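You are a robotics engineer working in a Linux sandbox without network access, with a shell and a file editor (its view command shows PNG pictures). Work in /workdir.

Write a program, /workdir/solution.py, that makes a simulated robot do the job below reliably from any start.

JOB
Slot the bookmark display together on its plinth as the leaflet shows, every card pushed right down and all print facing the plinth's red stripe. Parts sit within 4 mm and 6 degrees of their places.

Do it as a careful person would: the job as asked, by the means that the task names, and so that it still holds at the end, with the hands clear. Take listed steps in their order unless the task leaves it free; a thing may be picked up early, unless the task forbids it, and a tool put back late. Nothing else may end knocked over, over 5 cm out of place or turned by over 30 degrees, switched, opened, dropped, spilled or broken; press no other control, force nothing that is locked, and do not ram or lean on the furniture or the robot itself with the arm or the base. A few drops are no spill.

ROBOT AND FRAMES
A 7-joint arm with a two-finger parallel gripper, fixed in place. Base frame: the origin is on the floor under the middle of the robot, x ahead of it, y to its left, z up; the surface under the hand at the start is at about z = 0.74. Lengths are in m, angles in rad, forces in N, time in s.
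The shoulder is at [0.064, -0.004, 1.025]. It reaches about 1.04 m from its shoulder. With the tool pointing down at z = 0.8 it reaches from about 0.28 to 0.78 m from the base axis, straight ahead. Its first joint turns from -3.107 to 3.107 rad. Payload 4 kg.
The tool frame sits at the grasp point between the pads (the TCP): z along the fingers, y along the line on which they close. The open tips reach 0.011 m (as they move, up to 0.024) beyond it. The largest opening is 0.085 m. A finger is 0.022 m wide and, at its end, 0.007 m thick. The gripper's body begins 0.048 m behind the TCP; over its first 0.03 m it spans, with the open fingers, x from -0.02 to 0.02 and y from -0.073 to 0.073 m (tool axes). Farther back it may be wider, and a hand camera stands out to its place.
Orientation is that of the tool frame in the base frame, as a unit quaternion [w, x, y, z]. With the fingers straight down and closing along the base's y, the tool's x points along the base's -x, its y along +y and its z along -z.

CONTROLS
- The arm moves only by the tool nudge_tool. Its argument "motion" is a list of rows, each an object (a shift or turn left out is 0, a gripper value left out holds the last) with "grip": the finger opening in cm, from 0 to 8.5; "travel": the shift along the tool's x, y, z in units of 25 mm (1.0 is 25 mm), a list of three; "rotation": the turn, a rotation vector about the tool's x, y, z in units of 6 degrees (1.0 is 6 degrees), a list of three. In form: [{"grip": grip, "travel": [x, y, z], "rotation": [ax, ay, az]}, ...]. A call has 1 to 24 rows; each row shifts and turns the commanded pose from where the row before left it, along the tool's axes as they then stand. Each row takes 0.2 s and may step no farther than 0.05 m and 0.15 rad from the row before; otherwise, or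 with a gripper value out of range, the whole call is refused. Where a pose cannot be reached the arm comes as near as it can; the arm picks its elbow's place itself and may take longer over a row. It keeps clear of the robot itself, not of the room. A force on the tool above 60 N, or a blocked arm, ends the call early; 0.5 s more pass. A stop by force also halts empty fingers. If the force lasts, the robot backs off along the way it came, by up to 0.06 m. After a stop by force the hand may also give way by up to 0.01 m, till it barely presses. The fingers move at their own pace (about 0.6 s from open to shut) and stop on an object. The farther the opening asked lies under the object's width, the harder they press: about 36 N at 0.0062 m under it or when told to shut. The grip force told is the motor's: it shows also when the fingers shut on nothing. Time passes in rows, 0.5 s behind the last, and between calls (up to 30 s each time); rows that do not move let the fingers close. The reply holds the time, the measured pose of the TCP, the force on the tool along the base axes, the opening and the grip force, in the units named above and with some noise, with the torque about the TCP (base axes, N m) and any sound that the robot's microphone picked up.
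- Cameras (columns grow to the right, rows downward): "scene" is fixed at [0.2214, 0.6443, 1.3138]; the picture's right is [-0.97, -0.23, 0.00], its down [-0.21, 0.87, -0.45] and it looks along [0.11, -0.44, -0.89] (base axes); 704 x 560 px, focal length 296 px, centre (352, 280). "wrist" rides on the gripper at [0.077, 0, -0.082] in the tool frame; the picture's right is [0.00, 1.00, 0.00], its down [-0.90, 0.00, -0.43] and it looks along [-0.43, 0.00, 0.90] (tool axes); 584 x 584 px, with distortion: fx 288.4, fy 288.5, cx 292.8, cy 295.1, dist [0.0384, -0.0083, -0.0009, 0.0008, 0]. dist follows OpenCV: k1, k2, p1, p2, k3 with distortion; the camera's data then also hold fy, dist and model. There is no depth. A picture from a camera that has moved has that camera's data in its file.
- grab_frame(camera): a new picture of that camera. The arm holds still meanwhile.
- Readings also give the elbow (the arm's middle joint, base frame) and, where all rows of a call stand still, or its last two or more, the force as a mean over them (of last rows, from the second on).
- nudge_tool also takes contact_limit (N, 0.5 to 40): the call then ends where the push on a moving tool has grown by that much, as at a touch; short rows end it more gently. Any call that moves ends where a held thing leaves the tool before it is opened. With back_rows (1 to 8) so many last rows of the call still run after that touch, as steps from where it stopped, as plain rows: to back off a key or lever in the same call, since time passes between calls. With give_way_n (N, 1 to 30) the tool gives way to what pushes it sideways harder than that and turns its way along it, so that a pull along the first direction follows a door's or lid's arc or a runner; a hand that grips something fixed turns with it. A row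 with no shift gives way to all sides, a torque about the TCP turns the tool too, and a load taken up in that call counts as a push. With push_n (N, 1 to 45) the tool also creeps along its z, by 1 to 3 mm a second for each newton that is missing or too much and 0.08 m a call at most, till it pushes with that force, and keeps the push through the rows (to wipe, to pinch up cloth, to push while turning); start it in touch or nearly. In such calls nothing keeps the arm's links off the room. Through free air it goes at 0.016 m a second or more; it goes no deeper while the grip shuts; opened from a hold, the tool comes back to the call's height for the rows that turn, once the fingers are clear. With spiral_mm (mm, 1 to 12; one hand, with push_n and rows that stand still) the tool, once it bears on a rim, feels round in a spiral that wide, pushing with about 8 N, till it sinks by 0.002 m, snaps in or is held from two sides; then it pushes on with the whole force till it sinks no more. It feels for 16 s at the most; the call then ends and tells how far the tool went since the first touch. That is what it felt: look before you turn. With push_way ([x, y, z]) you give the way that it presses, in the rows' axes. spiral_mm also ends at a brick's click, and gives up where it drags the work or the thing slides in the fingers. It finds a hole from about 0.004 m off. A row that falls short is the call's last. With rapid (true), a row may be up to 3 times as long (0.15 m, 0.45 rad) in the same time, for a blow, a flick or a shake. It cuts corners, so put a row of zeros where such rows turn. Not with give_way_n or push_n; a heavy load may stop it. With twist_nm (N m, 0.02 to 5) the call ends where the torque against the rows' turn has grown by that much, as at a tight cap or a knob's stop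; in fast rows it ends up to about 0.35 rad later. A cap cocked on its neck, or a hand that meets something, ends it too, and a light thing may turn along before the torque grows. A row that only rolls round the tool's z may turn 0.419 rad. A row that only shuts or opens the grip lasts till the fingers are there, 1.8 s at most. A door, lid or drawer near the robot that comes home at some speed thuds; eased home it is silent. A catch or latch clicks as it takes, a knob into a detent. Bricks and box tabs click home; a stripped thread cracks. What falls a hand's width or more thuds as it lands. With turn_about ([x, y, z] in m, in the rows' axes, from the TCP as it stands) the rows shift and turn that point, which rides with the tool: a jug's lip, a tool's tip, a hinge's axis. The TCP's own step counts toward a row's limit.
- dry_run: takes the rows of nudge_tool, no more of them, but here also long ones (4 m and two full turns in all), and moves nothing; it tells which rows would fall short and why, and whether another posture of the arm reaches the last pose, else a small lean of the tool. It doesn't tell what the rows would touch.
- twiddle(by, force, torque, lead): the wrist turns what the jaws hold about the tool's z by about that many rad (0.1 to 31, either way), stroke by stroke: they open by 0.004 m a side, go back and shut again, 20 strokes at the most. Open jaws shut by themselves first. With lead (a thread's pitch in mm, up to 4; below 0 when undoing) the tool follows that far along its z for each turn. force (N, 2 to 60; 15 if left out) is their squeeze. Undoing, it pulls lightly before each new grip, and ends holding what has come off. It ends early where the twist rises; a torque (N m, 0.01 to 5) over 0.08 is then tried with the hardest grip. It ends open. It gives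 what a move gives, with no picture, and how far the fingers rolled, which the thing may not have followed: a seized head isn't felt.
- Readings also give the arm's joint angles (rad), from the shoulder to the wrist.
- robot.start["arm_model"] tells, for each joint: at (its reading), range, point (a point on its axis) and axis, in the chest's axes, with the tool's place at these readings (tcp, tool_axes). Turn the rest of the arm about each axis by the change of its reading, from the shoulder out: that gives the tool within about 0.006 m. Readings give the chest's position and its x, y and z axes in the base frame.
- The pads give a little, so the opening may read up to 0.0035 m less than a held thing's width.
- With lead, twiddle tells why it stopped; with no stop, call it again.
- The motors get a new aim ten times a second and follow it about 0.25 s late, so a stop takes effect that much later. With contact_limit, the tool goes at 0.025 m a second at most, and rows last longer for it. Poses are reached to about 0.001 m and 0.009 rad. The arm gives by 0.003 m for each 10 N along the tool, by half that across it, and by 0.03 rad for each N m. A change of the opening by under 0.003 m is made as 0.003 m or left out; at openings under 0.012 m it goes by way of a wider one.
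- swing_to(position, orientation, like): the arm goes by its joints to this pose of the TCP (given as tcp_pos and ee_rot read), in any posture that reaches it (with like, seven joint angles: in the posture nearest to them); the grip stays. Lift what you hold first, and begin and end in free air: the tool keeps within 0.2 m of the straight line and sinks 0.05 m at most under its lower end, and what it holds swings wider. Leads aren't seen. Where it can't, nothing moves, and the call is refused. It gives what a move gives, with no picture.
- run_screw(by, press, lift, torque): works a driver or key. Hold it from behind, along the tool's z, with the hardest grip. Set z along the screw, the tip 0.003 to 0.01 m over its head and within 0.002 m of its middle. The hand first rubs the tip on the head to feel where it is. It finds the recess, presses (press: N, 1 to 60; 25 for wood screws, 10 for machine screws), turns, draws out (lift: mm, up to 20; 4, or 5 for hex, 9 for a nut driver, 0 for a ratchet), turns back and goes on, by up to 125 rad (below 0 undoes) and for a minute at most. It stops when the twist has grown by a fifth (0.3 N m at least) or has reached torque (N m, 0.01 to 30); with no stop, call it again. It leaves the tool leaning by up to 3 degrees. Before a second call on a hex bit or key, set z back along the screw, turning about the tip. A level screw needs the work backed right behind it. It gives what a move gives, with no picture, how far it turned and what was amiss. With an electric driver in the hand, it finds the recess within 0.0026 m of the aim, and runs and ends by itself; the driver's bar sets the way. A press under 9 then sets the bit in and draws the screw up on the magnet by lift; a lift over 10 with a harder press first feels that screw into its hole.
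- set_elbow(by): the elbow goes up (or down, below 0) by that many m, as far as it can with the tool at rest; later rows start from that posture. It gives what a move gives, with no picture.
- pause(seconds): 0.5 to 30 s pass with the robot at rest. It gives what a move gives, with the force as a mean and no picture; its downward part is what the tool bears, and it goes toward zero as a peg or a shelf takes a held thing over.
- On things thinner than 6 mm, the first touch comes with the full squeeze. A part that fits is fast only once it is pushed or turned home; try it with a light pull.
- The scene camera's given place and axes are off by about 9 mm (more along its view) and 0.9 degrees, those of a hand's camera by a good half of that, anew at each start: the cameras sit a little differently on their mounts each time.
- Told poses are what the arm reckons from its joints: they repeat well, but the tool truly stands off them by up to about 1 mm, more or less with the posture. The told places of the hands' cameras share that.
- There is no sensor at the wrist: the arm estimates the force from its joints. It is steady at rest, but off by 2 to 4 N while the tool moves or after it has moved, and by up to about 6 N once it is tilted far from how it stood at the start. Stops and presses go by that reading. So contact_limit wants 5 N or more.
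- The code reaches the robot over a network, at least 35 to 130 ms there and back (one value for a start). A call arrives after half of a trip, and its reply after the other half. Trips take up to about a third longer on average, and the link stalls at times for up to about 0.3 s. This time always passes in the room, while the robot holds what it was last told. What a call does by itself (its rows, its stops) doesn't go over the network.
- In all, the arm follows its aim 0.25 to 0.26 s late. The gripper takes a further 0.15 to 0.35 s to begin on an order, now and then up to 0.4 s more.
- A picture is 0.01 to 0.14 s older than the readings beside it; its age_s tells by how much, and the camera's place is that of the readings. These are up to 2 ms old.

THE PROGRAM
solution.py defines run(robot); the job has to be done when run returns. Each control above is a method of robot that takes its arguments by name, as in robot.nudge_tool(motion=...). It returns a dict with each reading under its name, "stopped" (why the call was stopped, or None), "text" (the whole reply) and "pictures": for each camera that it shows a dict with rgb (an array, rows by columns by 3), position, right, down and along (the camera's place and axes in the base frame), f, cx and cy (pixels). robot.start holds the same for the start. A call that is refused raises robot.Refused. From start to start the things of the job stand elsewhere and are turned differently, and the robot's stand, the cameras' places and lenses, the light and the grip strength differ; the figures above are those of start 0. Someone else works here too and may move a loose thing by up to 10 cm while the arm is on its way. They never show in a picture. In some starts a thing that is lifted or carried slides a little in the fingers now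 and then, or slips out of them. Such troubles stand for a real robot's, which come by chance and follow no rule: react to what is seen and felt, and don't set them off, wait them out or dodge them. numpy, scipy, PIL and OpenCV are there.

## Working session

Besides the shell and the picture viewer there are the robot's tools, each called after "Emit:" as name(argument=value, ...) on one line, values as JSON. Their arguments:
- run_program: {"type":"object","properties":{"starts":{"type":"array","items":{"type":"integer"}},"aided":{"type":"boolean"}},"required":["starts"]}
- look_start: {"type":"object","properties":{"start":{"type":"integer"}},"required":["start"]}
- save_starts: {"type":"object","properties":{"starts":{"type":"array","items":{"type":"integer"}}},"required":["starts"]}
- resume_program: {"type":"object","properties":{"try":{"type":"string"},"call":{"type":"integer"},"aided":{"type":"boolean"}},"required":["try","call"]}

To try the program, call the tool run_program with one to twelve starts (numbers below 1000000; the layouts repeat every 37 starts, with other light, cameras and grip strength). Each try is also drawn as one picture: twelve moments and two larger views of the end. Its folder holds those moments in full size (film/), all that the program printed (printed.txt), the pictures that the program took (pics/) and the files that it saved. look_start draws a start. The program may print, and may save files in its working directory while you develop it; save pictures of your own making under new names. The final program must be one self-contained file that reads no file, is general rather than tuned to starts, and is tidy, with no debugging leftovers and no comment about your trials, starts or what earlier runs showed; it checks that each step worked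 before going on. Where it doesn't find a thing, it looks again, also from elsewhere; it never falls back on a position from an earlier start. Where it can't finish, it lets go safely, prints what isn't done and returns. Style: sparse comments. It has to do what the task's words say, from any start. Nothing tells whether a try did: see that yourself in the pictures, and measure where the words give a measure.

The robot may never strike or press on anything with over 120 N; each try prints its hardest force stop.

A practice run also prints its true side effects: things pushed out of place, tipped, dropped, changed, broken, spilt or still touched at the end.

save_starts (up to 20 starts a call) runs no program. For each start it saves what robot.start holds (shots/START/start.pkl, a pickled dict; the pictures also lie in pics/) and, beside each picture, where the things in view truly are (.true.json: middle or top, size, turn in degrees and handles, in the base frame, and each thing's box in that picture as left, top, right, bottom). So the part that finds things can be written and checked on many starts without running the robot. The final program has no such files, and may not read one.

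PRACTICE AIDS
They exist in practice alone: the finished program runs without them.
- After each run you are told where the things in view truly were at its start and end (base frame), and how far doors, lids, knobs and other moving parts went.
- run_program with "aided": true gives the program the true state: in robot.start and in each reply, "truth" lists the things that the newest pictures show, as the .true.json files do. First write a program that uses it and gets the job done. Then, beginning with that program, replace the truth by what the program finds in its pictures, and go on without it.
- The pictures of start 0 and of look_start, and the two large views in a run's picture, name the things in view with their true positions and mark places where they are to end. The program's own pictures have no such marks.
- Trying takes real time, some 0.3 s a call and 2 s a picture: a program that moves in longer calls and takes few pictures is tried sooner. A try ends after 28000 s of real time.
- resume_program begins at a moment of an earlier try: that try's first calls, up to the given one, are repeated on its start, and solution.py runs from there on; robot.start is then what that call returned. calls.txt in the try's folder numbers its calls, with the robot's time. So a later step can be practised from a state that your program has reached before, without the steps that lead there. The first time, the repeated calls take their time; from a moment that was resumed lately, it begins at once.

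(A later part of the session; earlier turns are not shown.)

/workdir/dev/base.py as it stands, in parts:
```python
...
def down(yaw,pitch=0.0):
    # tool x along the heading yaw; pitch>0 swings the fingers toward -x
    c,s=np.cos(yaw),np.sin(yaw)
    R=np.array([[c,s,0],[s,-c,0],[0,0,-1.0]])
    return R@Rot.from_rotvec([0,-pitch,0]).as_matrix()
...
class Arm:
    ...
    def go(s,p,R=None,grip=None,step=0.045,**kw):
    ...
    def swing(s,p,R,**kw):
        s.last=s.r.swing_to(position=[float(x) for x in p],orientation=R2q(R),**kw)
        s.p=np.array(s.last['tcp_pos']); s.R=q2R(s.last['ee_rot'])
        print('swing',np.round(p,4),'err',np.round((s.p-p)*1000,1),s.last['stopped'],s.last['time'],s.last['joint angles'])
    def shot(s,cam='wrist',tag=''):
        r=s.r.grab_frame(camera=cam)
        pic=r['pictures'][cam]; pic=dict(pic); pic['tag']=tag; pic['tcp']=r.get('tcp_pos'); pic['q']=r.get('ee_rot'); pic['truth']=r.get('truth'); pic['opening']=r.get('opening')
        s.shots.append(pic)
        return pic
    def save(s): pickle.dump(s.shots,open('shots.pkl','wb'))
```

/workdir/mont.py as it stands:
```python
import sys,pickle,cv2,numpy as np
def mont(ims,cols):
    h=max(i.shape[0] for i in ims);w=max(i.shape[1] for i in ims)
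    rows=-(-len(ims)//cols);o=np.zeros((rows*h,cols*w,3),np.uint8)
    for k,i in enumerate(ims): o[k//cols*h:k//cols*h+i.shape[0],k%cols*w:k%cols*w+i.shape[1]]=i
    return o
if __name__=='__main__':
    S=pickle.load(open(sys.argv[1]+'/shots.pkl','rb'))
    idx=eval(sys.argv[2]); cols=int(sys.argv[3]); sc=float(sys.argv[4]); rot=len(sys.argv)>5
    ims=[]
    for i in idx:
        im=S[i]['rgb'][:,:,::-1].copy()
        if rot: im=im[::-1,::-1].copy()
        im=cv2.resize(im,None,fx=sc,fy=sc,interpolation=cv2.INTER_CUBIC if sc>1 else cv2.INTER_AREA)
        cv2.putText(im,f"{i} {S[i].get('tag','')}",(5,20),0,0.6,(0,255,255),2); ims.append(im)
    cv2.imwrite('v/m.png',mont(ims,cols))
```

View /workdir/v/m.png

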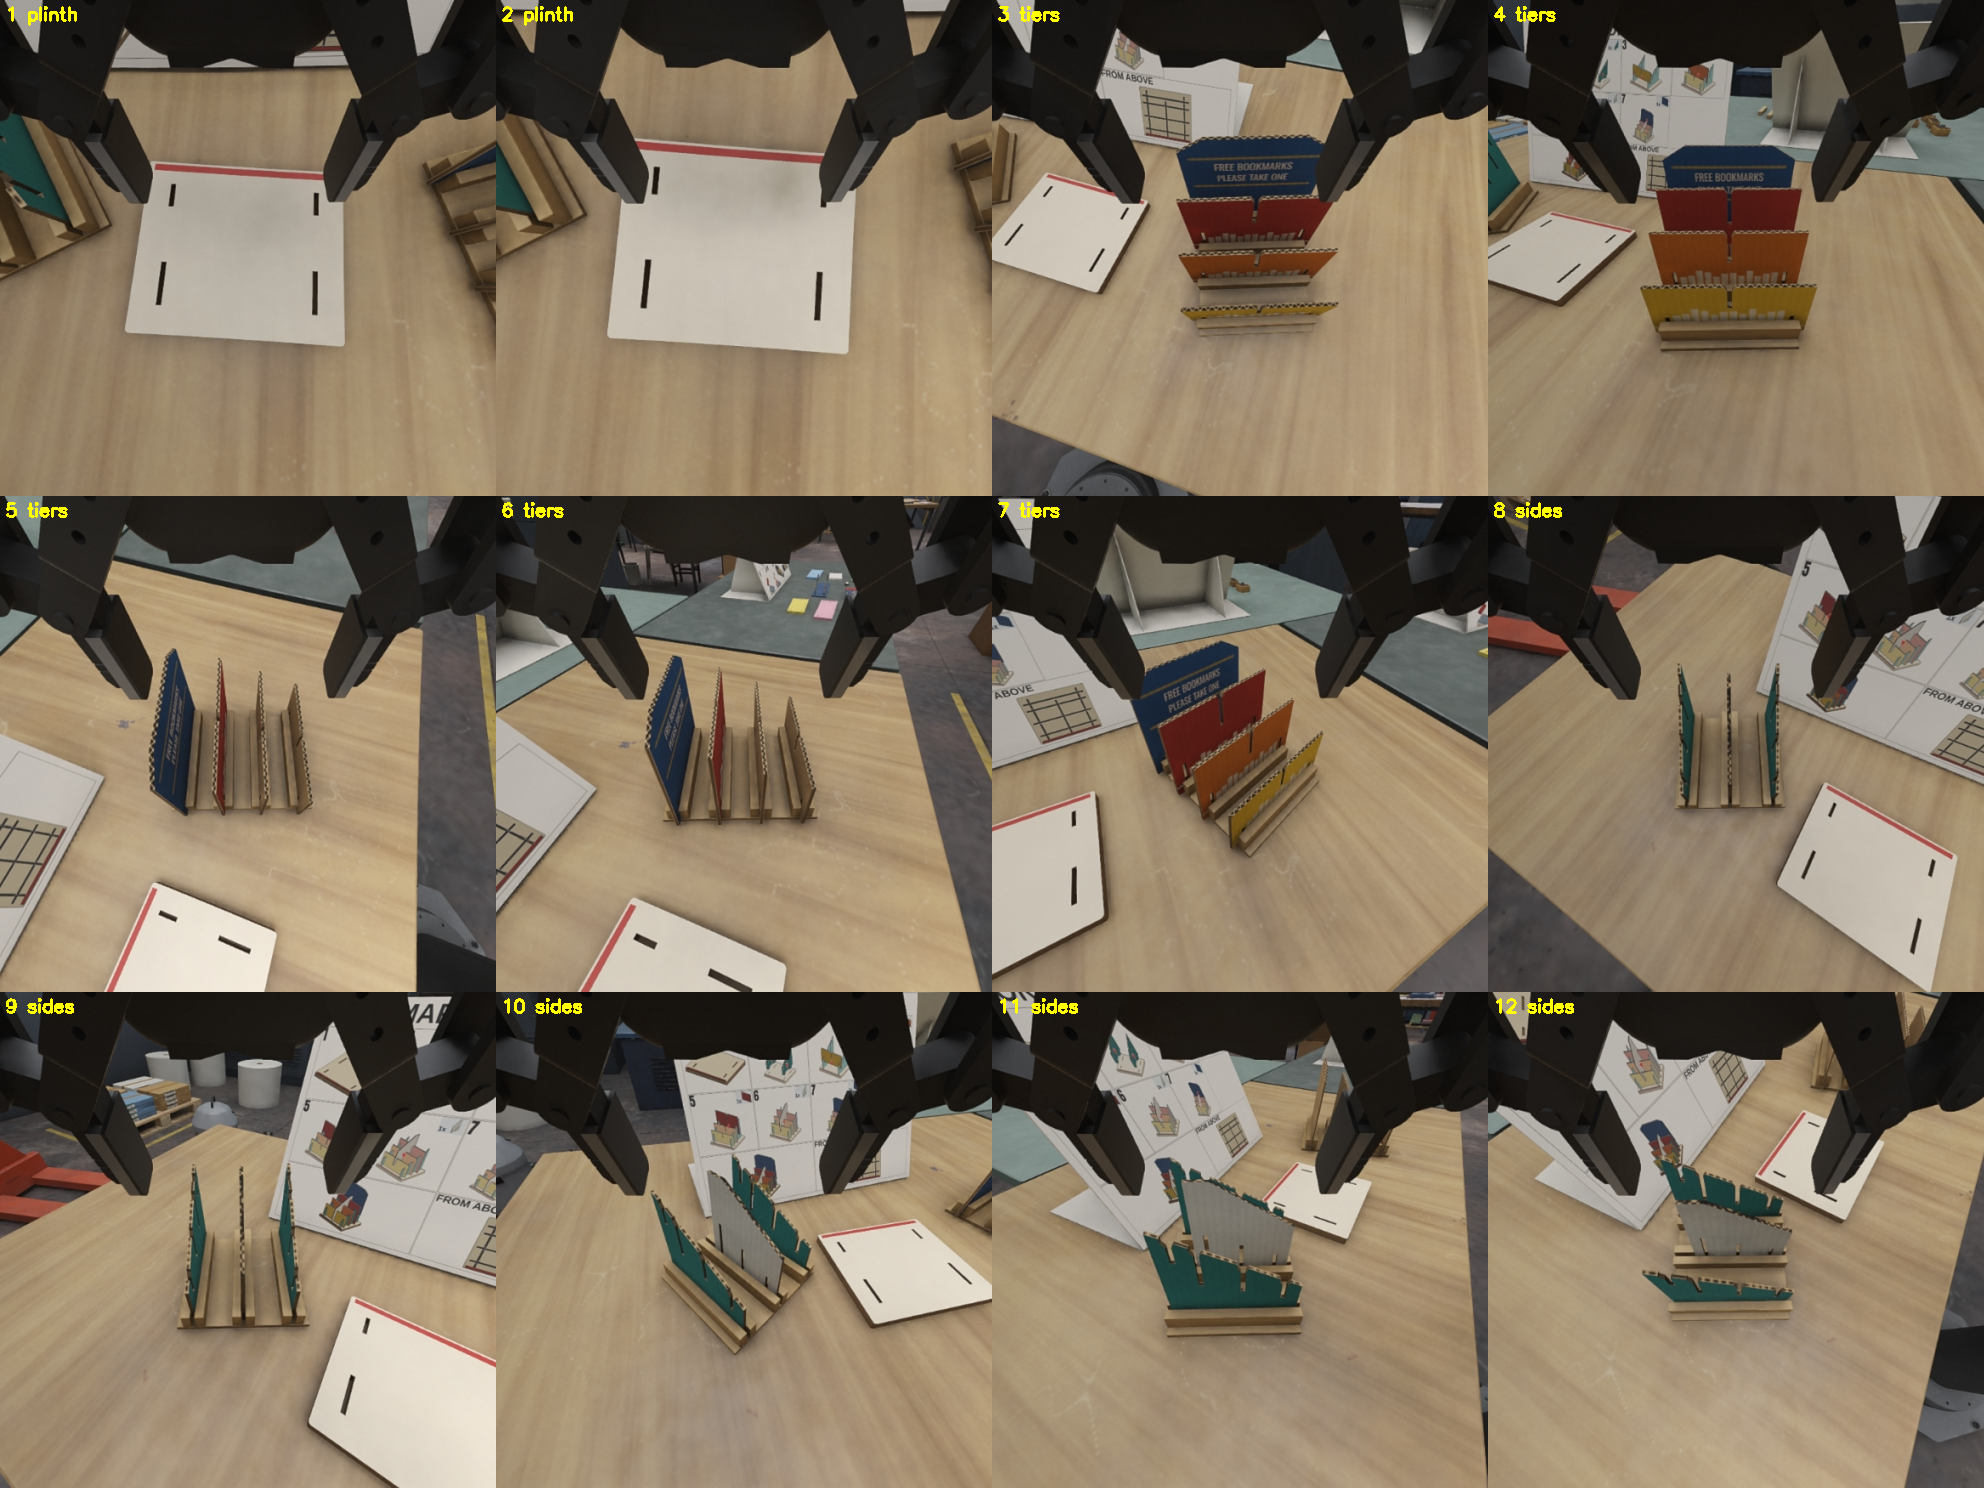

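```bash
cd /workdir; cat > dev/vis0.py <<'E'
import numpy as np, cv2
def proj(pic,P,pos=None,A=None):
    pos=np.array(pic['position']) if pos is None else pos
    A=np.array([pic['right'],pic['down'],pic['along']]) if A is None else A
    q=(P-pos)@A.T
    x=q[...,0]/q[...,2];y=q[...,1]/q[...,2]
    if 'dist' in pic:
        k1,k2,p1,p2,k3=pic['dist'];r=x*x+y*y;g=1+r*(k1+r*(k2+r*k3))
        x,y=x*g+2*p1*x*y+p2*(r+2*x*x),y*g+p1*(r+2*y*y)+2*p2*x*y
    return np.stack([pic['f']*x+pic['cx'],pic.get('fy',pic['f'])*y+pic['cy']],-1)
def rect(pic,o,ex,ey,xr,yr,res,**k):
    X,Y=np.meshgrid(np.arange(xr[0],xr[1]+1e-9,res),np.arange(yr[1],yr[0]-1e-9,-res))
    uv=proj(pic,o+X[...,None]*ex+Y[...,None]*ey,**k).astype(np.float32)
    return cv2.remap(pic['rgb'],uv[...,0],uv[...,1],cv2.INTER_CUBIC)[:,:,::-1].copy()
def grid(im,xr,yr,res,step=0.01):
    for x in np.arange(np.ceil(xr[0]/step-1e-6),xr[1]/step):
        u=int(round((x*step-xr[0])/res)); im[:8 if x%2 else 16,u]=(0,255,255); im[::6,u]=(0,200,200)
        if x%2==0: cv2.putText(im,'%d'%round(x*step*1000),(u+2,28),0,0.4,(0,0,255),1)
    for y in np.arange(np.ceil(yr[0]/step-1e-6),yr[1]/step):
        v=min(im.shape[0]-1,int(round((yr[1]-y*step)/res))); im[v,:8]=(0,255,255); im[v,::6]=(0,200,200)
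        if y%2==0: cv2.putText(im,'%d'%round(y*step*1000),(10,v-2),0,0.4,(0,0,255),1)
    return im
E
python3 - <<'E'
import sys; sys.path.insert(0,'dev')
from vis0 import *
import pickle
from mont import mont
S=pickle.load(open('runs/005_start0/shots.pkl','rb'))
print({k:v for k,v in S[1].items() if k not in('rgb','truth')})
a=np.radians(134);ex=np.array([np.cos(a),np.sin(a),0]);ey=np.array([-ex[1],ex[0],0])
xr=(-0.1,0.1);yr=(-0.09,0.09);res=0.0002
cv2.imwrite('v/m.png',mont([grid(rect(S[i],np.array([0.407,0.468,0.752]),ex,ey,xr,yr,res),xr,yr,res) for i in (1,2)],2))
T=pickle.load(open('truth.pkl','rb'))
for i in range(37):
    o=[]
    for n in ['header','red','side','display']:
        for t in T[i]:
            if t['name'].startswith(n):
                c=np.array(t['centre'][:2])-[0.06,0]; a=np.radians(t['yaw']+(90 if n!='side' else 0))
                o.append('%s %.3f/%.3f'%(n[0],np.hypot(*c),abs(c@[np.cos(a),np.sin(a)])))
    print(i,o)
E
```

```text
{'position': array([0.3846, 0.4409, 0.9469]), 'right': array([-0.7506,  0.6608,  0.0024]), 'down': array([0.6508, 0.7386, 0.1765]), 'along': array([ 0.1149,  0.1339, -0.9843]), 'f': 288.4, 'cx': 292.8, 'cy': 295.1, 'fy': 288.5, 'dist': array([ 0.0384, -0.0083, -0.0009,  0.0008,  0.    ]), 'model': 'radial', 'age_s': 0.048, 'tag': 'plinth', 'tcp': None, 'q': None, 'opening': None}
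0 ['h 0.686/0.585', 'r 0.646/0.537', 's 0.690/0.125', 's 0.679/0.014', 'd 0.583/0.575']
1 ['h 0.592/0.591', 'r 0.545/0.543', 's 0.558/0.330', 's 0.628/0.440', 'd 0.541/0.538']
2 ['h 0.574/0.554', 'r 0.528/0.507', 's 0.561/0.175', 's 0.604/0.284', 'd 0.569/0.412']
3 ['h 0.582/0.579', 'r 0.534/0.531', 's 0.601/0.147', 's 0.636/0.257', 'd 0.531/0.064']
4 ['h 0.646/0.544', 'r 0.606/0.496', 's 0.585/0.376', 's 0.660/0.486', 'd 0.592/0.233']
5 ['h 0.674/0.467', 'r 0.641/0.419', 's 0.547/0.350', 's 0.623/0.460', 'd 0.566/0.184']
6 ['h 0.560/0.482', 'r 0.518/0.433', 's 0.527/0.011', 's 0.541/0.121', 'd 0.488/0.351']
7 ['h 0.644/0.632', 'r 0.598/0.584', 's 0.618/0.544', 's 0.717/0.655', 'd 0.580/0.546']
8 ['h 0.638/0.559', 'r 0.597/0.511', 's 0.603/0.312', 's 0.666/0.422', 'd 0.548/0.088']
9 ['h 0.604/0.581', 'r 0.558/0.533', 's 0.594/0.007', 's 0.604/0.103', 'd 0.427/0.053']
10 ['h 0.636/0.627', 'r 0.589/0.580', 's 0.598/0.377', 's 0.672/0.486', 'd 0.628/0.375']
11 ['h 0.627/0.618', 'r 0.580/0.570', 's 0.609/0.498', 's 0.703/0.609', 'd 0.569/0.147']
12 ['h 0.675/0.556', 'r 0.636/0.508', 's 0.547/0.301', 's 0.614/0.411', 'd 0.546/0.168']
13 ['h 0.713/0.641', 'r 0.671/0.593', 's 0.588/0.467', 's 0.679/0.578', 'd 0.585/0.566']
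14 ['h 0.677/0.420', 'r 0.648/0.371', 's 0.567/0.144', 's 0.604/0.254', 'd 0.543/0.080']
15 ['h 0.568/0.440', 'r 0.533/0.392', 's 0.614/0.075', 's 0.636/0.185', 'd 0.543/0.143']
16 ['h 0.627/0.627', 'r 0.579/0.579', 's 0.590/0.154', 's 0.628/0.264', 'd 0.541/0.535']
17 ['h 0.650/0.646', 'r 0.602/0.599', 's 0.599/0.160', 's 0.637/0.270', 'd 0.538/0.035']
18 ['h 0.590/0.587', 'r 0.542/0.539', 's 0.635/0.490', 's 0.723/0.600', 'd 0.559/0.214']
19 ['h 0.671/0.656', 'r 0.625/0.609', 's 0.689/0.375', 's 0.755/0.485', 'd 0.519/0.129']
20 ['h 0.598/0.593', 'r 0.551/0.545', 's 0.455/0.240', 's 0.522/0.350', 'd 0.459/0.450']
21 ['h 0.583/0.581', 'r 0.536/0.533', 's 0.467/0.165', 's 0.516/0.275', 'd 0.515/0.288']
22 ['h 0.634/0.600', 'r 0.589/0.552', 's 0.418/0.049', 's 0.445/0.158', 'd 0.438/0.438']
23 ['h 0.593/0.590', 'r 0.545/0.542', 's 0.596/0.228', 's 0.646/0.338', 'd 0.596/0.588']
24 ['h 0.582/0.581', 'r 0.534/0.533', 's 0.431/0.121', 's 0.475/0.232', 'd 0.464/0.071']
25 ['h 0.618/0.618', 'r 0.569/0.569', 's 0.572/0.138', 's 0.556/0.028', 'd 0.481/0.021']
26 ['h 0.688/0.631', 'r 0.645/0.583', 's 0.630/0.168', 's 0.669/0.279', 'd 0.511/0.510']
27 ['h 0.732/0.730', 'r 0.684/0.682', 's 0.627/0.085', 's 0.620/0.025', 'd 0.585/0.570']
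28 ['h 0.568/0.559', 'r 0.522/0.511', 's 0.584/0.325', 's 0.652/0.435', 'd 0.472/0.472']
29 ['h 0.687/0.684', 'r 0.639/0.636', 's 0.541/0.280', 's 0.605/0.391', 'd 0.590/0.539']
30 ['h 0.626/0.610', 'r 0.580/0.562', 's 0.563/0.344', 's 0.637/0.454', 'd 0.614/0.328']
31 ['h 0.569/0.567', 'r 0.521/0.519', 's 0.560/0.083', 's 0.586/0.193', 'd 0.469/0.465']
32 ['h 0.631/0.629', 'r 0.584/0.581', 's 0.549/0.392', 's 0.633/0.503', 'd 0.564/0.235']
33 ['h 0.632/0.572', 'r 0.589/0.524', 's 0.535/0.442', 's 0.629/0.552', 'd 0.507/0.499']
34 ['h 0.613/0.610', 'r 0.565/0.562', 's 0.533/0.338', 's 0.609/0.448', 'd 0.421/0.420']
35 ['h 0.632/0.552', 'r 0.590/0.504', 's 0.496/0.194', 's 0.547/0.305', 'd 0.543/0.487']
36 ['h 0.530/0.521', 'r 0.484/0.473', 's 0.564/0.095', 's 0.592/0.205', 'd 0.491/0.487']
```

View /workdir/v/m.png

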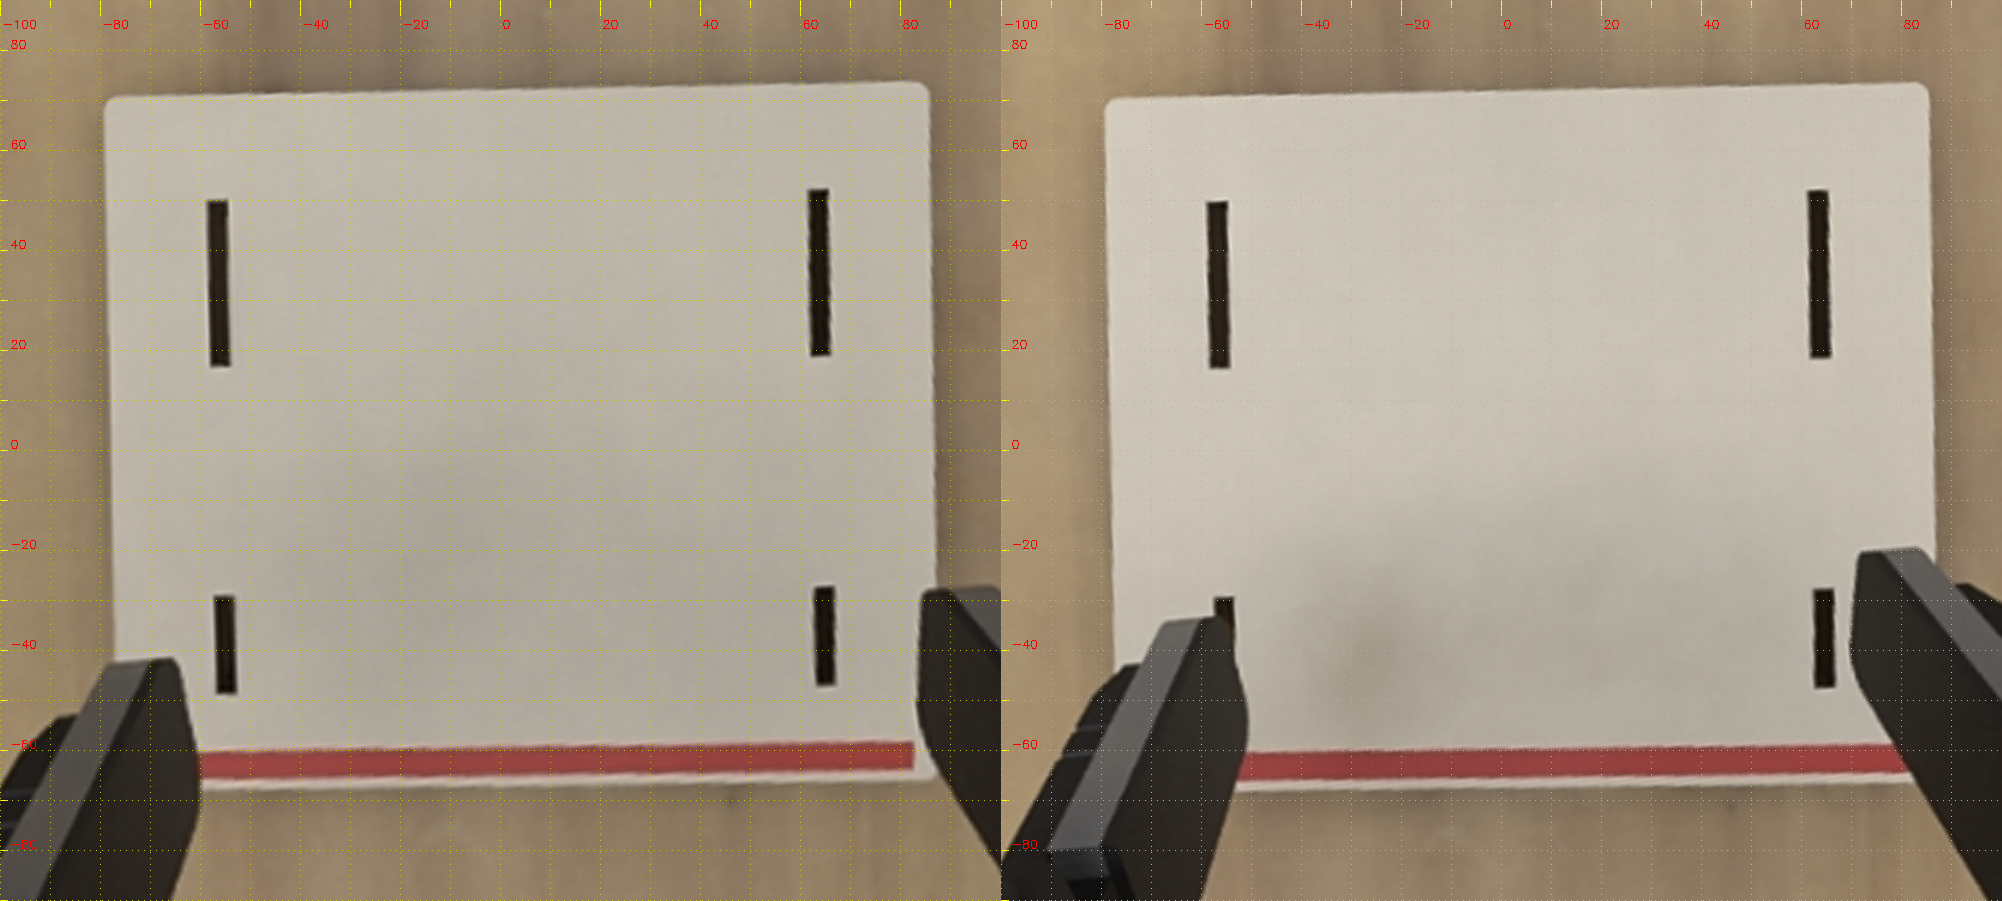

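```bash
cd /workdir; cat > dev/e3.py <<'E'
def run(robot):
    a=Arm(robot)
    T={}
    for t in robot.start['truth']: T.setdefault(t['name'],[]).append(t)
    sc=robot.start['pictures']['scene']
    al=np.array(sc['along']); 
    def like(p,head):
        az=np.arctan2(p[1],p[0]-0.06); return [az,0.7,0,1.2,0,1.24,(head-az+np.pi)%(2*np.pi)-np.pi]
    for name,dz,off in [('side card',0.025,0.01),('divider card',0.035,0.015),('yellow tier card',0.022,0.02),('orange tier card',0.034,0.02),('red tier card',0.045,0.02),('header card',0.06,0.0)]:
        t=T[name][0]; c=np.array(t['centre']); head=np.radians(t['yaw']+(90 if t['size'][0]<0.01 else 0))
        ex=np.array([np.cos(head),np.sin(head),0])
        g=c+[0,0,dz]+off*ex; R=down(head)
        up=g+[0,0,0.09]
        a.swing(np.array([*(up[:2]*0.92),1.0]),R,like=like(up,head))
        a.go(up,R,grip=0.028)
        a.go(g,R,step=0.02); a.shot(tag='open')
        r=robot.nudge_tool(motion=[{'grip':0}]); print(r['opening'],r['grasp_force'],r['wrist_force'],r['ft_torque']); a.shot(tag='shut')
        a.go(g+[0,0,0.03],R,step=0.005);a.go(up,R);  a.go(np.array([*(up[:2]*0.85),1.03]),R); a.shot(tag='held'); print(a.last['opening'],a.last['grasp_force'])
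        C=np.array(sc['position'])+0.17*al
        for sgn,tilt in [(1,0),(1,55)]:
            z=np.array(sc['right'])*1.0; y=al*sgn
            z=z*np.cos(0.6)+np.array(sc['down'])*np.sin(0.6)
            R2=np.array([np.cross(y,z),y,z]).T
            R2=R2@Rot.from_rotvec([0,0,np.radians(tilt)]).as_matrix()
            p=C-R2@np.array([-off,0,dz])
            try:
                if tilt==0: a.swing(p+al*0.06,R2); a.go(p,R2)
                else: a.go(p,R2)
                pic=a.shot('scene',tag=name); pic['tcp']=a.p.copy(); pic['R']=a.R.copy()
            except robot.Refused as e: print(e)
        a.go(a.p+al*0.08)
        a.swing(np.array([*(up[:2]*0.85),1.05]),R,like=like(up,head))
        a.go(up+[0,0,0.03],R); a.go(g+[0,0,0.03],R); a.go(g+[0,0,0.001],R,contact_limit=10)
        robot.nudge_tool(motion=[{'grip':2.8}]); a.go(up,R)
        a.go(np.array([*(up[:2]*0.92),1.0]),R)
        a.save()
E
cat dev/base.py dev/e3.py > solution.py
```

```text
(no output)
```

Emit:
run_program(starts=[0], aided=true)

```text
start 0: the program crashed; ended at 24 s after 17 calls; force stops 0; side effects: cd side0 is still touched; picture: runs/006_start0/film.png
truly, at the start (base frame, m): display plinth middle [0.407, 0.468, 0.746], turned 134.0 degrees; yellow tier card middle [0.576, 0.238, 0.781], turned -26.0 degrees; orange tier card middle [0.597, 0.282, 0.793], turned -26.0 degrees; red tier card middle [0.618, 0.325, 0.804], turned -26.0 degrees; header card middle [0.639, 0.368, 0.818], turned -26.0 degrees; side card middle [0.334, 0.633, 0.809], turned -13.0 degrees; side card middle [0.226, 0.658, 0.809], turned -13.0 degrees; divider card middle [0.278, 0.635, 0.813], turned -13.0 degrees; grooved card holder middle [0.608, 0.303, 0.753], turned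 -26.0 degrees; grooved card holder middle [0.28, 0.645, 0.753], turned 77.0 degrees; bookmark display leaflet middle [0.572, 0.691, 0.873], turned -41.0 degrees
truly, at the end (base frame, m): display plinth middle [0.407, 0.468, 0.746], turned 134.0 degrees; header card middle [0.639, 0.368, 0.818], turned -26.0 degrees; side card middle [0.234, 0.538, 1.086], turned -105.0 degrees; side card middle [0.227, 0.658, 0.809], turned -13.0 degrees; divider card middle [0.278, 0.635, 0.813], turned -13.0 degrees; grooved card holder middle [0.28, 0.645, 0.753], turned 77.0 degrees; bookmark display leaflet middle [0.572, 0.691, 0.873], turned -41.0 degrees
swing [0.3093 0.5913 1.    ] err [ 0.1 -0.5  0.1] None 6.8 [1.253, 0.892, 0.291, 0.623, -0.227, 1.644, 0.265]
go [0.3362 0.6427 0.924 ] err [ 0.2 -0.1 -0.3] [ 0.    0.   -0.02] None [0.1, 0.2, 0.6] 8.4 [1.192, 1.176, 0.272, 0.243, -0.255, 1.731, 0.216]
go [0.3362 0.6427 0.834 ] err [-0.1  0.3  0.7] [ 0.07 -0.09  0.32] None [0.2, -1.0, 1.4] 10.0 [1.223, 1.176, 0.26, 0.534, -0.241, 1.449, 0.248]
0.0039 31.5 [0.2, -0.4, 0.7] [-0.23, 0.19, -0.11]
go [0.3362 0.6427 0.864 ] err [0.7 0.3 0.2] [-0.02 -0.16  0.07] None [-0.5, 0.8, -0.1] 13.2 [1.213, 1.166, 0.257, 0.461, -0.236, 1.531, 0.243]
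go [0.3362 0.6427 0.924 ] err [-0.6 -0.  -0.7] [-0.16  0.02 -0.02] None [0.2, 0.6, -0.8] 14.2 [1.194, 1.169, 0.253, 0.26, -0.232, 1.719, 0.216]
go [0.2858 0.5463 1.03  ] err [-0.3 -0.5 -0.1] [-0.16  0.02 -0.02] None [0.0, 0.9, 0.5] 15.6 [1.279, 0.716, 0.251, 0.873, -0.162, 1.567, 0.257]
0.0039 32.1
swing [0.2726 0.5444 1.1112] err [-0.2  0.3 -0. ] None 19.1 [0.534, 1.143, -0.82, 0.661, -0.559, 1.81, -0.274]
go [0.2662 0.5707 1.1648] err [ 0.5 -0.5 -0.6] [ 0.26 -0.02  0.14] None [1.4, 3.5, -2.8] 20.1 [0.644, 1.159, -0.829, 0.401, -0.597, 1.911, -0.443]
go [0.2655 0.5635 1.1591] err [-0.4  0.1  0.4] [-0.08 -0.05 -0.36] None [0.1, 5.0, -2.5] 22.4 [0.63, 1.122, -0.719, 0.476, -0.688, 1.902, -1.342]
go [0.2736 0.5285 1.0881] err [-0.6 -0.7 -0.3] [0.07 0.02 0.09] None [0.5, 3.9, -2.6] 23.6 [0.504, 1.107, -0.696, 0.791, -0.641, 1.787, -1.108]
Traceback (most recent call last):
  File "solution.py", line 81, in run
    a.swing(np.array([*(up[:2]*0.85),1.05]),R,like=like(up,head))
    ~~~~~~~^^^^^^^^^^^^^^^^^^^^^^^^^^^^^^^^^^^^^^^^^^^^^^^^^^^^^^
  File "solution.py", line 41, in swing
    s.last=s.r.swing_to(position=[float(x) for x in p],orientation=R2q(R),**kw)
           ~~~~~~~~~~~~^^^^^^^^^^^^^^^^^^^^^^^^^^^^^^^^^^^^^^^^^^^^^^^^^^^^^^^^
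Refused: it found no way there; nothing moved
```

```bash
cd /workdir; ls runs/006_start0/pics; python3 - <<'E'
import cv2,glob
from mont import mont
fs=sorted(glob.glob('runs/006_start0/pics/*.png'))[2:]
cv2.imwrite('v/m.png',mont([cv2.imread(f) for f in fs],3))
E
```

```text
000_scene.json
000_scene.png
000_wrist.json
000_wrist.png
005_wrist.json
005_wrist.png
007_wrist.json
007_wrist.png
012_wrist.json
012_wrist.png
016_scene.json
016_scene.png
018_scene.json
018_scene.png
```

View /workdir/v/m.png

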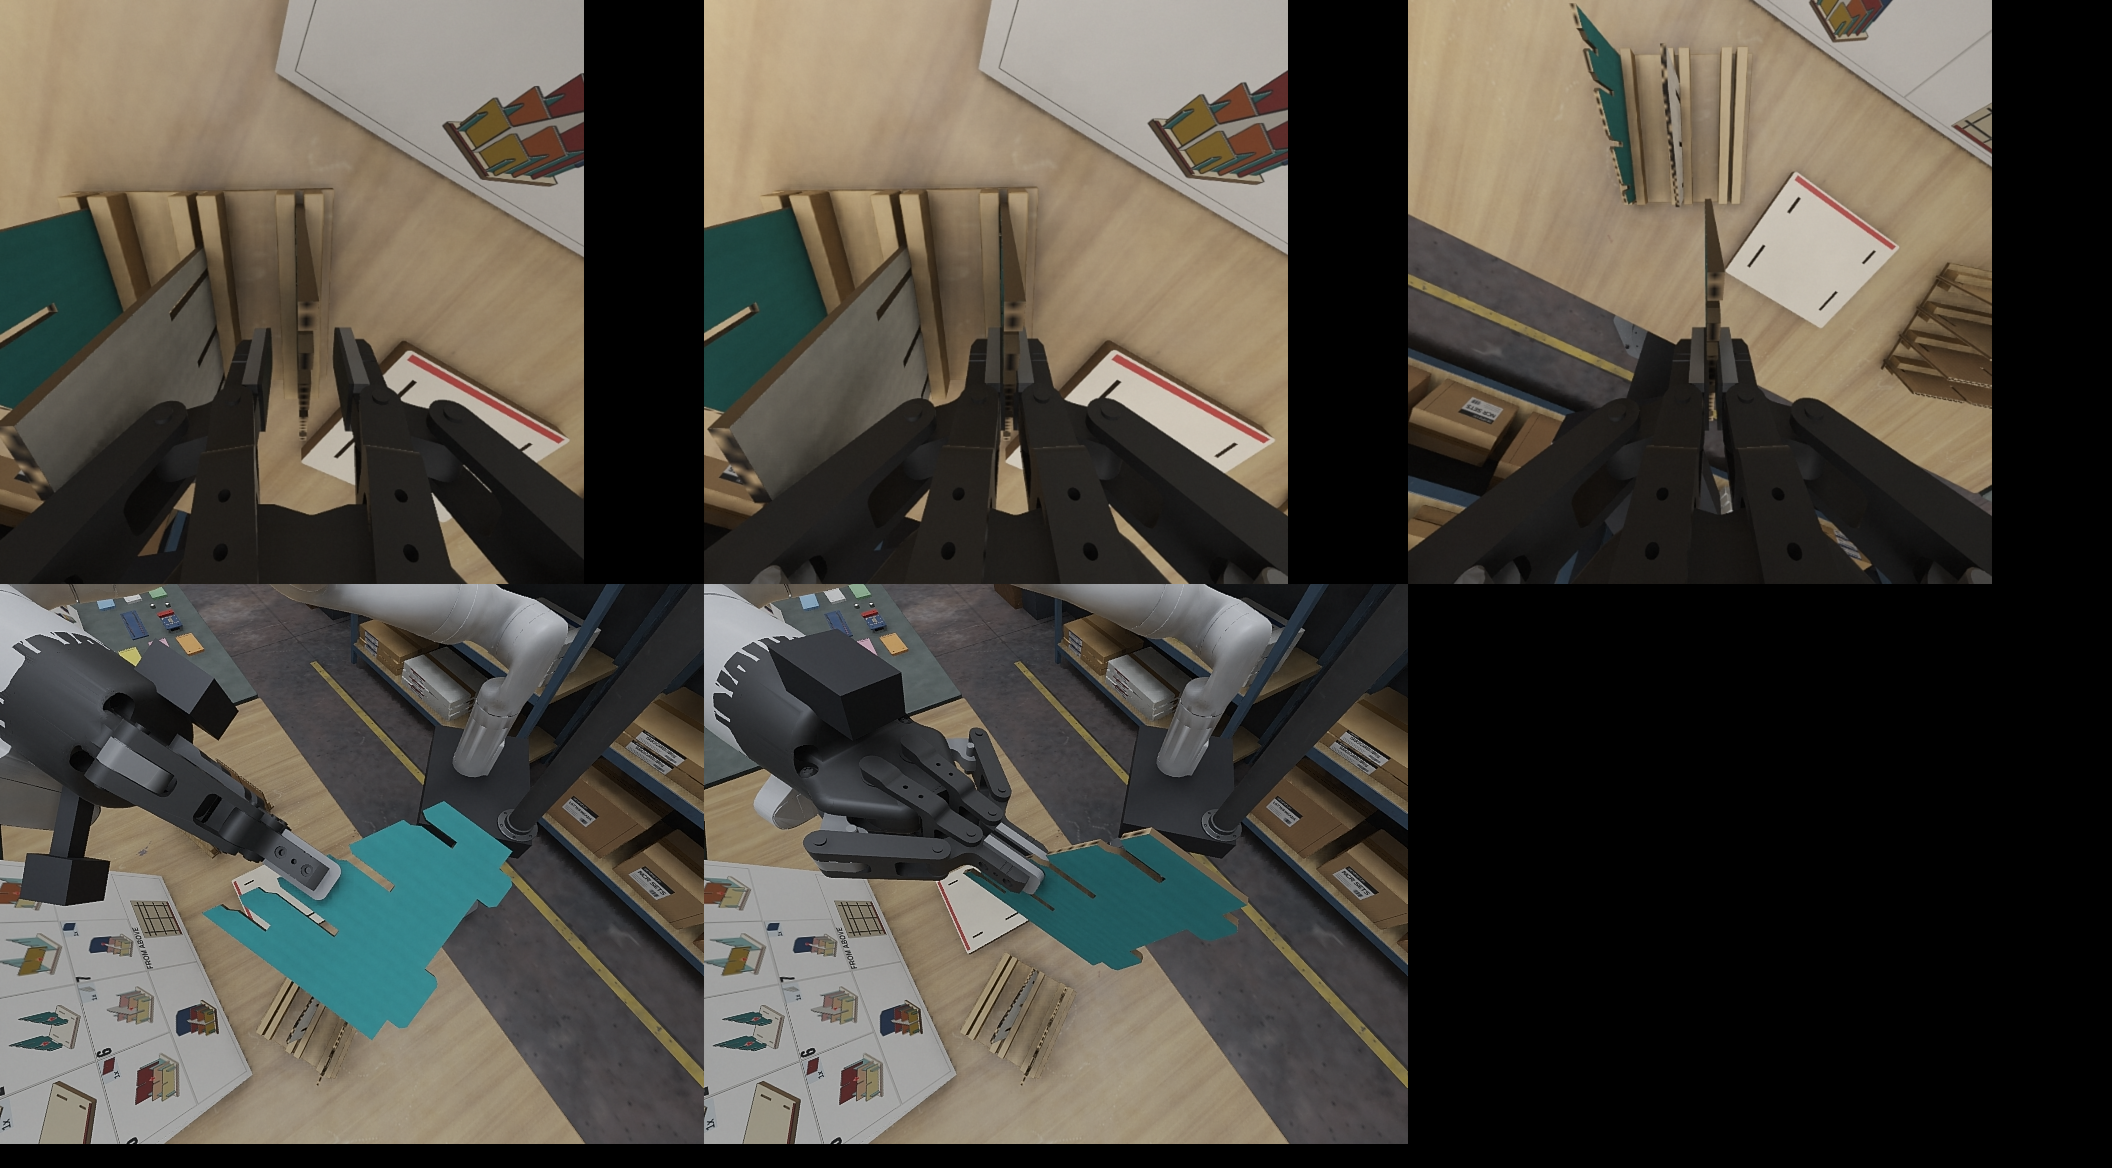

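```bash
cd /workdir; sed -i 's/        a.swing(np.array(\[\*(up\[:2\]\*0.85),1.05\]),R,like=like(up,head))/        a.save(); a.go(np.array([*(up[:2]*0.85),1.05]),R)/' dev/e3.py; sed -i "s/^        a.swing(np.array(\[\*(up\[:2\]\*0.92),1.0\]),R,like=like(up,head))/        a.go(np.array([*(up[:2]*0.90),1.0]),R)/" dev/e3.py;  sed -i 's/^        print(.go.,.*$/        if s.last["stopped"] or np.linalg.norm(s.p-p)>0.003: print("go",np.round(p,4),"err",np.round((s.p-p)*1000,1),s.last["stopped"],s.last["joint angles"])/' dev/base.py; cat dev/base.py dev/e3.py > solution.py
```

```text
(no output)
```

Emit:
run_program(starts=[1], aided=true)

```text
start 1: the program ran to its end; ended at 203 s after 138 calls; force stops 0; side effects: none; picture: runs/007_start1/film.png
truly, at the start (base frame, m): display plinth middle [0.34, 0.463, 0.746], turned -25.0 degrees; yellow tier card middle [0.431, 0.254, 0.781], turned -50.0 degrees; orange tier card middle [0.467, 0.285, 0.793], turned -50.0 degrees; red tier card middle [0.504, 0.316, 0.804], turned -50.0 degrees; header card middle [0.54, 0.347, 0.818], turned -50.0 degrees; side card middle [0.173, 0.546, 0.809], turned -48.0 degrees; side card middle [0.099, 0.627, 0.809], turned -48.0 degrees; divider card middle [0.128, 0.58, 0.813], turned -48.0 degrees; grooved card holder middle [0.486, 0.301, 0.753], turned -50.0 degrees; bookmark display leaflet middle [0.532, 0.61, 0.873], turned -54.0 degrees; grooved card holder middle [0.136, 0.587, 0.753], turned 42.0 degrees
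truly, at the end (base frame, m): display plinth middle [0.34, 0.463, 0.746], turned -25.0 degrees; yellow tier card middle [0.433, 0.252, 0.781], turned -50.0 degrees; orange tier card middle [0.469, 0.283, 0.793], turned -50.0 degrees; red tier card middle [0.511, 0.311, 0.804], turned -50.0 degrees; header card middle [0.485, 0.322, 0.834], turned -50.0 degrees; side card middle [0.173, 0.546, 0.809], turned -48.0 degrees; side card middle [0.099, 0.627, 0.809], turned -48.0 degrees; divider card middle [0.124, 0.576, 0.813], turned -48.0 degrees; grooved card holder middle [0.488, 0.299, 0.753], turned -50.0 degrees; bookmark display leaflet middle [0.532, 0.61, 0.873], turned -54.0 degrees
0.004 17.0 [0.7, 0.1, -1.2] [-0.07, 0.25, 0.06]
0.004 17.2
swing [0.3763 0.4614 1.2451] err [ 0.1  0.2 -0.2] None 19.8 [0.421, 0.103, -0.141, 2.063, -1.981, 0.908, 0.607]
go [0.1804 0.5527 0.835 ] err [-0.4  0.6 18.9] stopped in row 1: the force on the tool changed by as much as was asked; the commanded pose now lies on the row's line, as far along as the tool got [1.239, 0.794, -0.22, 1.323, 0.185, 1.042, -0.75]
0.004 16.8 [0.6, 0.6, 0.4] [-0.32, 0.12, 0.23]
0.004 17.0
swing [0.3793 0.4506 1.2453] err [ 0.   0.2 -0.1] None 53.5 [0.459, 0.094, -0.059, 2.07, -1.946, 0.949, 0.583]
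go [0.1391 0.59   0.849 ] err [ 0.8  0.3 18.4] stopped in row 1: the force on the tool changed by as much as was asked; the commanded pose now lies on the row's line, as far along as the tool got [1.342, 0.841, -0.188, 1.169, 0.152, 1.143, -0.801]
0.004 17.2 [0.7, -0.1, -0.9] [0.13, 0.13, 0.03]
0.004 17.1
swing [0.3866 0.4623 1.2439] err [ 0.8 -0.1  0.3] None 88.7 [0.574, 0.12, 0.044, 2.044, -1.962, 0.944, 0.586]
0.004 17.6 [-0.4, 0.4, 3.1] [-0.22, 0.13, 0.11]
0.004 17.7
swing [0.3843 0.4506 1.2447] err [ 0.2  0.3 -0.5] None 124.2 [0.649, 0.101, 0.159, 2.066, -1.943, 0.983, 0.574]
go [0.4799 0.2697 0.828 ] err [ 0.1 -0.3 21. ] stopped in row 1: the force on the tool changed by as much as was asked; the commanded pose now lies on the row's line, as far along as the tool got [0.703, 0.658, 0.223, 1.611, -0.187, 0.894, -1.285]
0.004 17.2 [1.0, 1.4, -0.5] [-0.14, 0.02, 0.17]
0.004 17.3
swing [0.3822 0.4398 1.2455] err [-0.5 -0.  -0.3] None 156.6 [0.438, 0.087, -0.044, 2.082, -1.925, 0.981, 0.572]
0.004 17.3 [1.6, 0.6, -1.6] [-0.02, -0.04, 0.13]
0.004 16.7
swing [0.3599 0.4291 1.2487] err [0.2 0.3 0.1] None 189.3 [2.414, -0.749, 1.237, 2.155, 0.143, -0.171, -1.114]
go [0.459 0.295 1.05 ] err [-3.2  3.1  5.4] None [3.06, -0.841, 1.592, 1.307, 0.846, 1.686, -2.164]
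go [0.54  0.347 0.998] err [-82.5 -48.   56.2] None [3.061, -0.817, 1.642, 1.304, 0.812, 1.656, -2.133]
go [0.54  0.347 0.908] err [-79.6 -48.  143.5] None [3.063, -0.822, 1.646, 1.302, 0.815, 1.655, -2.129]
go [0.54  0.347 0.879] err [-76.2 -46.8 163.2] None [3.065, -0.873, 1.592, 1.311, 0.876, 1.676, -2.166]
go [0.54  0.347 0.968] err [-72.2 -46.1  72.4] None [3.06, -0.904, 1.55, 1.314, 0.913, 1.686, -2.183]
go [0.4968 0.3192 1.    ] err [-27.5 -17.8  39. ] None [3.06, -0.892, 1.576, 1.312, 0.899, 1.67, -2.178]
```

```bash
cd /workdir; python3 - <<'E'
import sys; sys.path.insert(0,'dev')
from vis0 import *
import pickle
from mont import mont
S=pickle.load(open('runs/007_start1/shots.pkl','rb'))
ims=[]
for i,p in enumerate(S):
    if 'R' in p and i%5==3:
        R=p['R']; xr=(-0.11,0.08);yr=(-0.14,0.04);res=0.0003
        ims.append(grid(rect(p,p['tcp'],R[:,0],-R[:,2],xr,yr,res),xr,yr,res))
cv2.imwrite('v/m.png',mont(ims,3))
E
```

```text
(no output)
```

View /workdir/v/m.png

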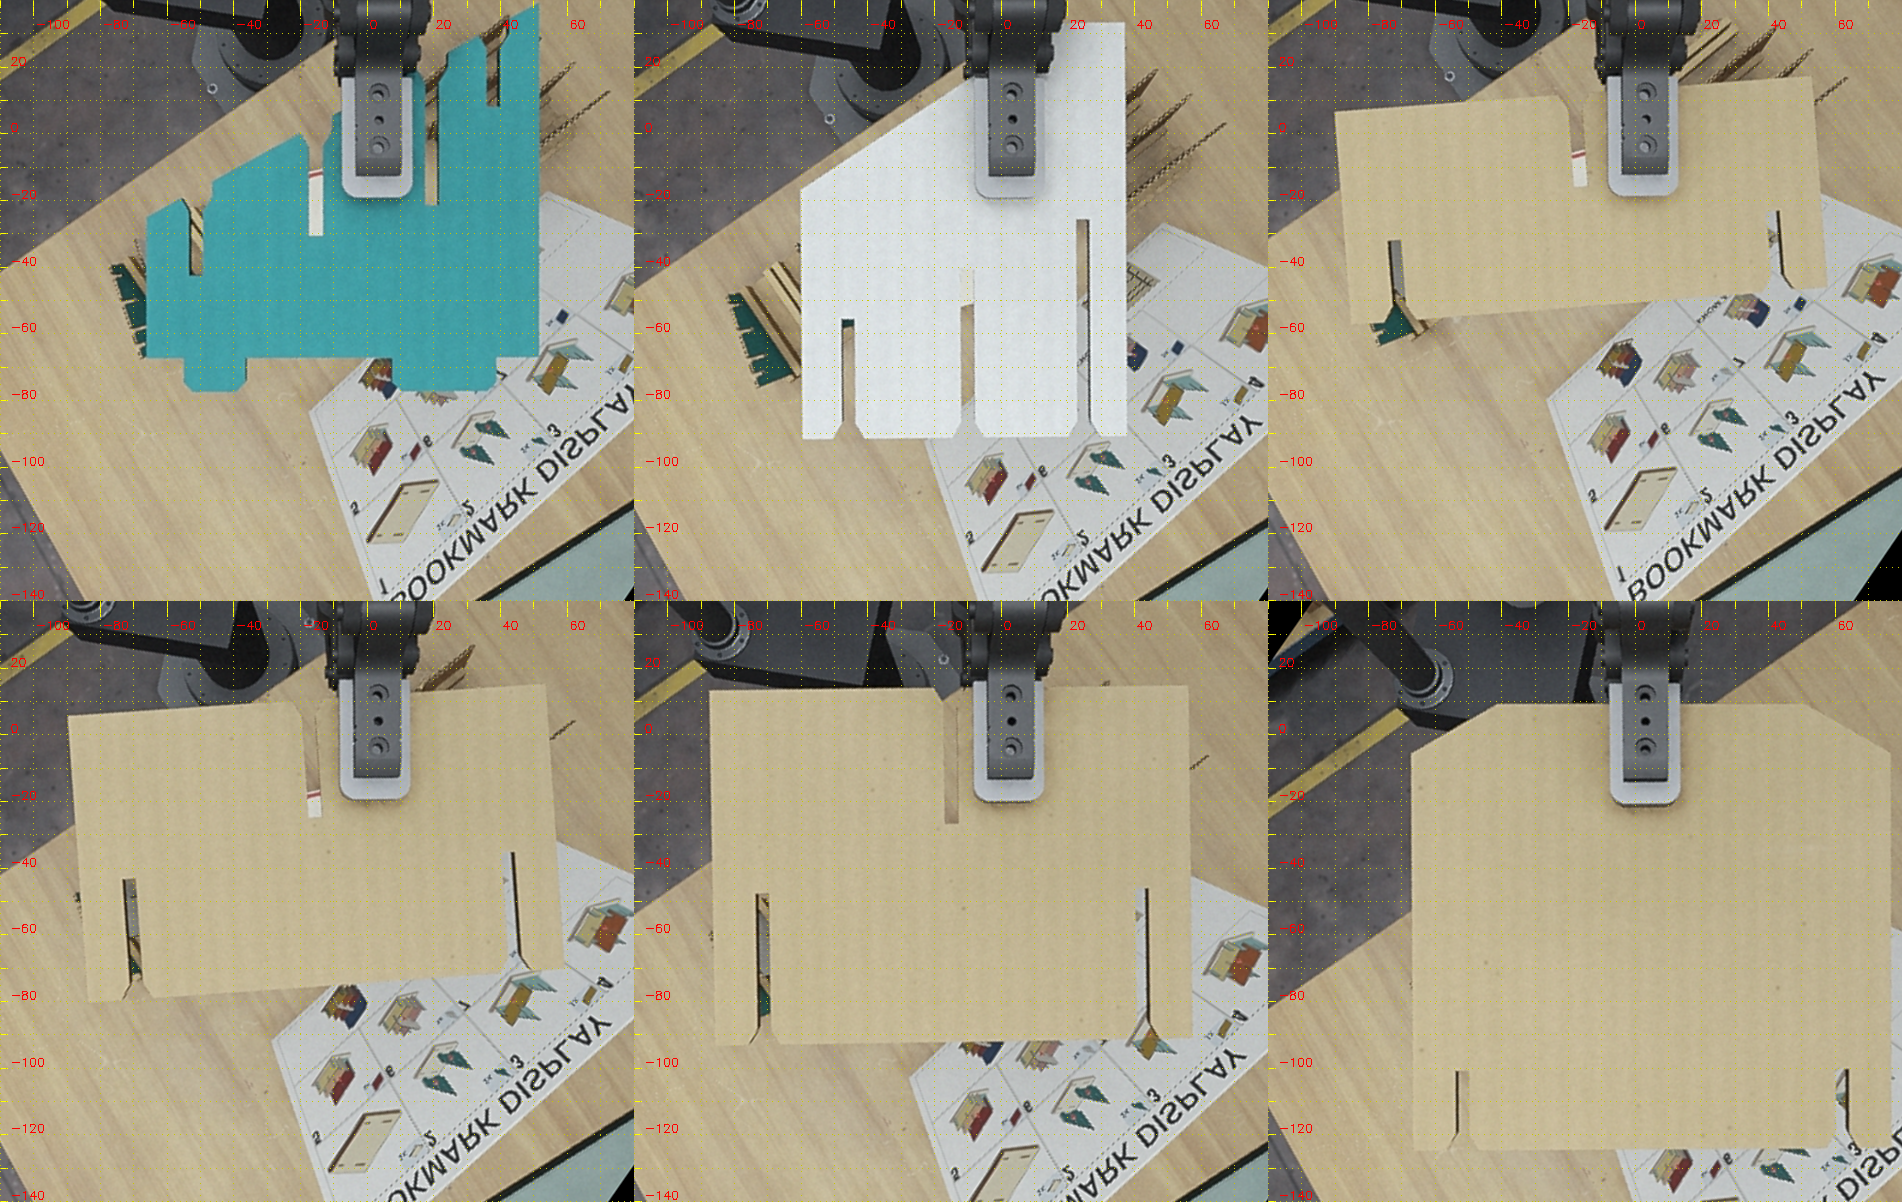

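```bash
cd /workdir; python3 - <<'E'
import sys; sys.path.insert(0,'dev')
from vis0 import *
import pickle
from mont import mont
S=pickle.load(open('runs/007_start1/shots.pkl','rb'))
ims=[cv2.resize(S[4]['rgb'][150:450,200:550,::-1],None,fx=2.6,fy=2.6,interpolation=cv2.INTER_CUBIC)]
cv2.imwrite('v/a.png',ims[0])
ims=[]
for k in range(6):
  for j in (0,2):
    ims.append(cv2.resize(S[k*5+j]['rgb'][120:470,250:350,::-1],None,fx=1.7,fy=2.6,interpolation=cv2.INTER_CUBIC))
cv2.imwrite('v/m.png',mont(ims,12))
E
```

```text
(no output)
```

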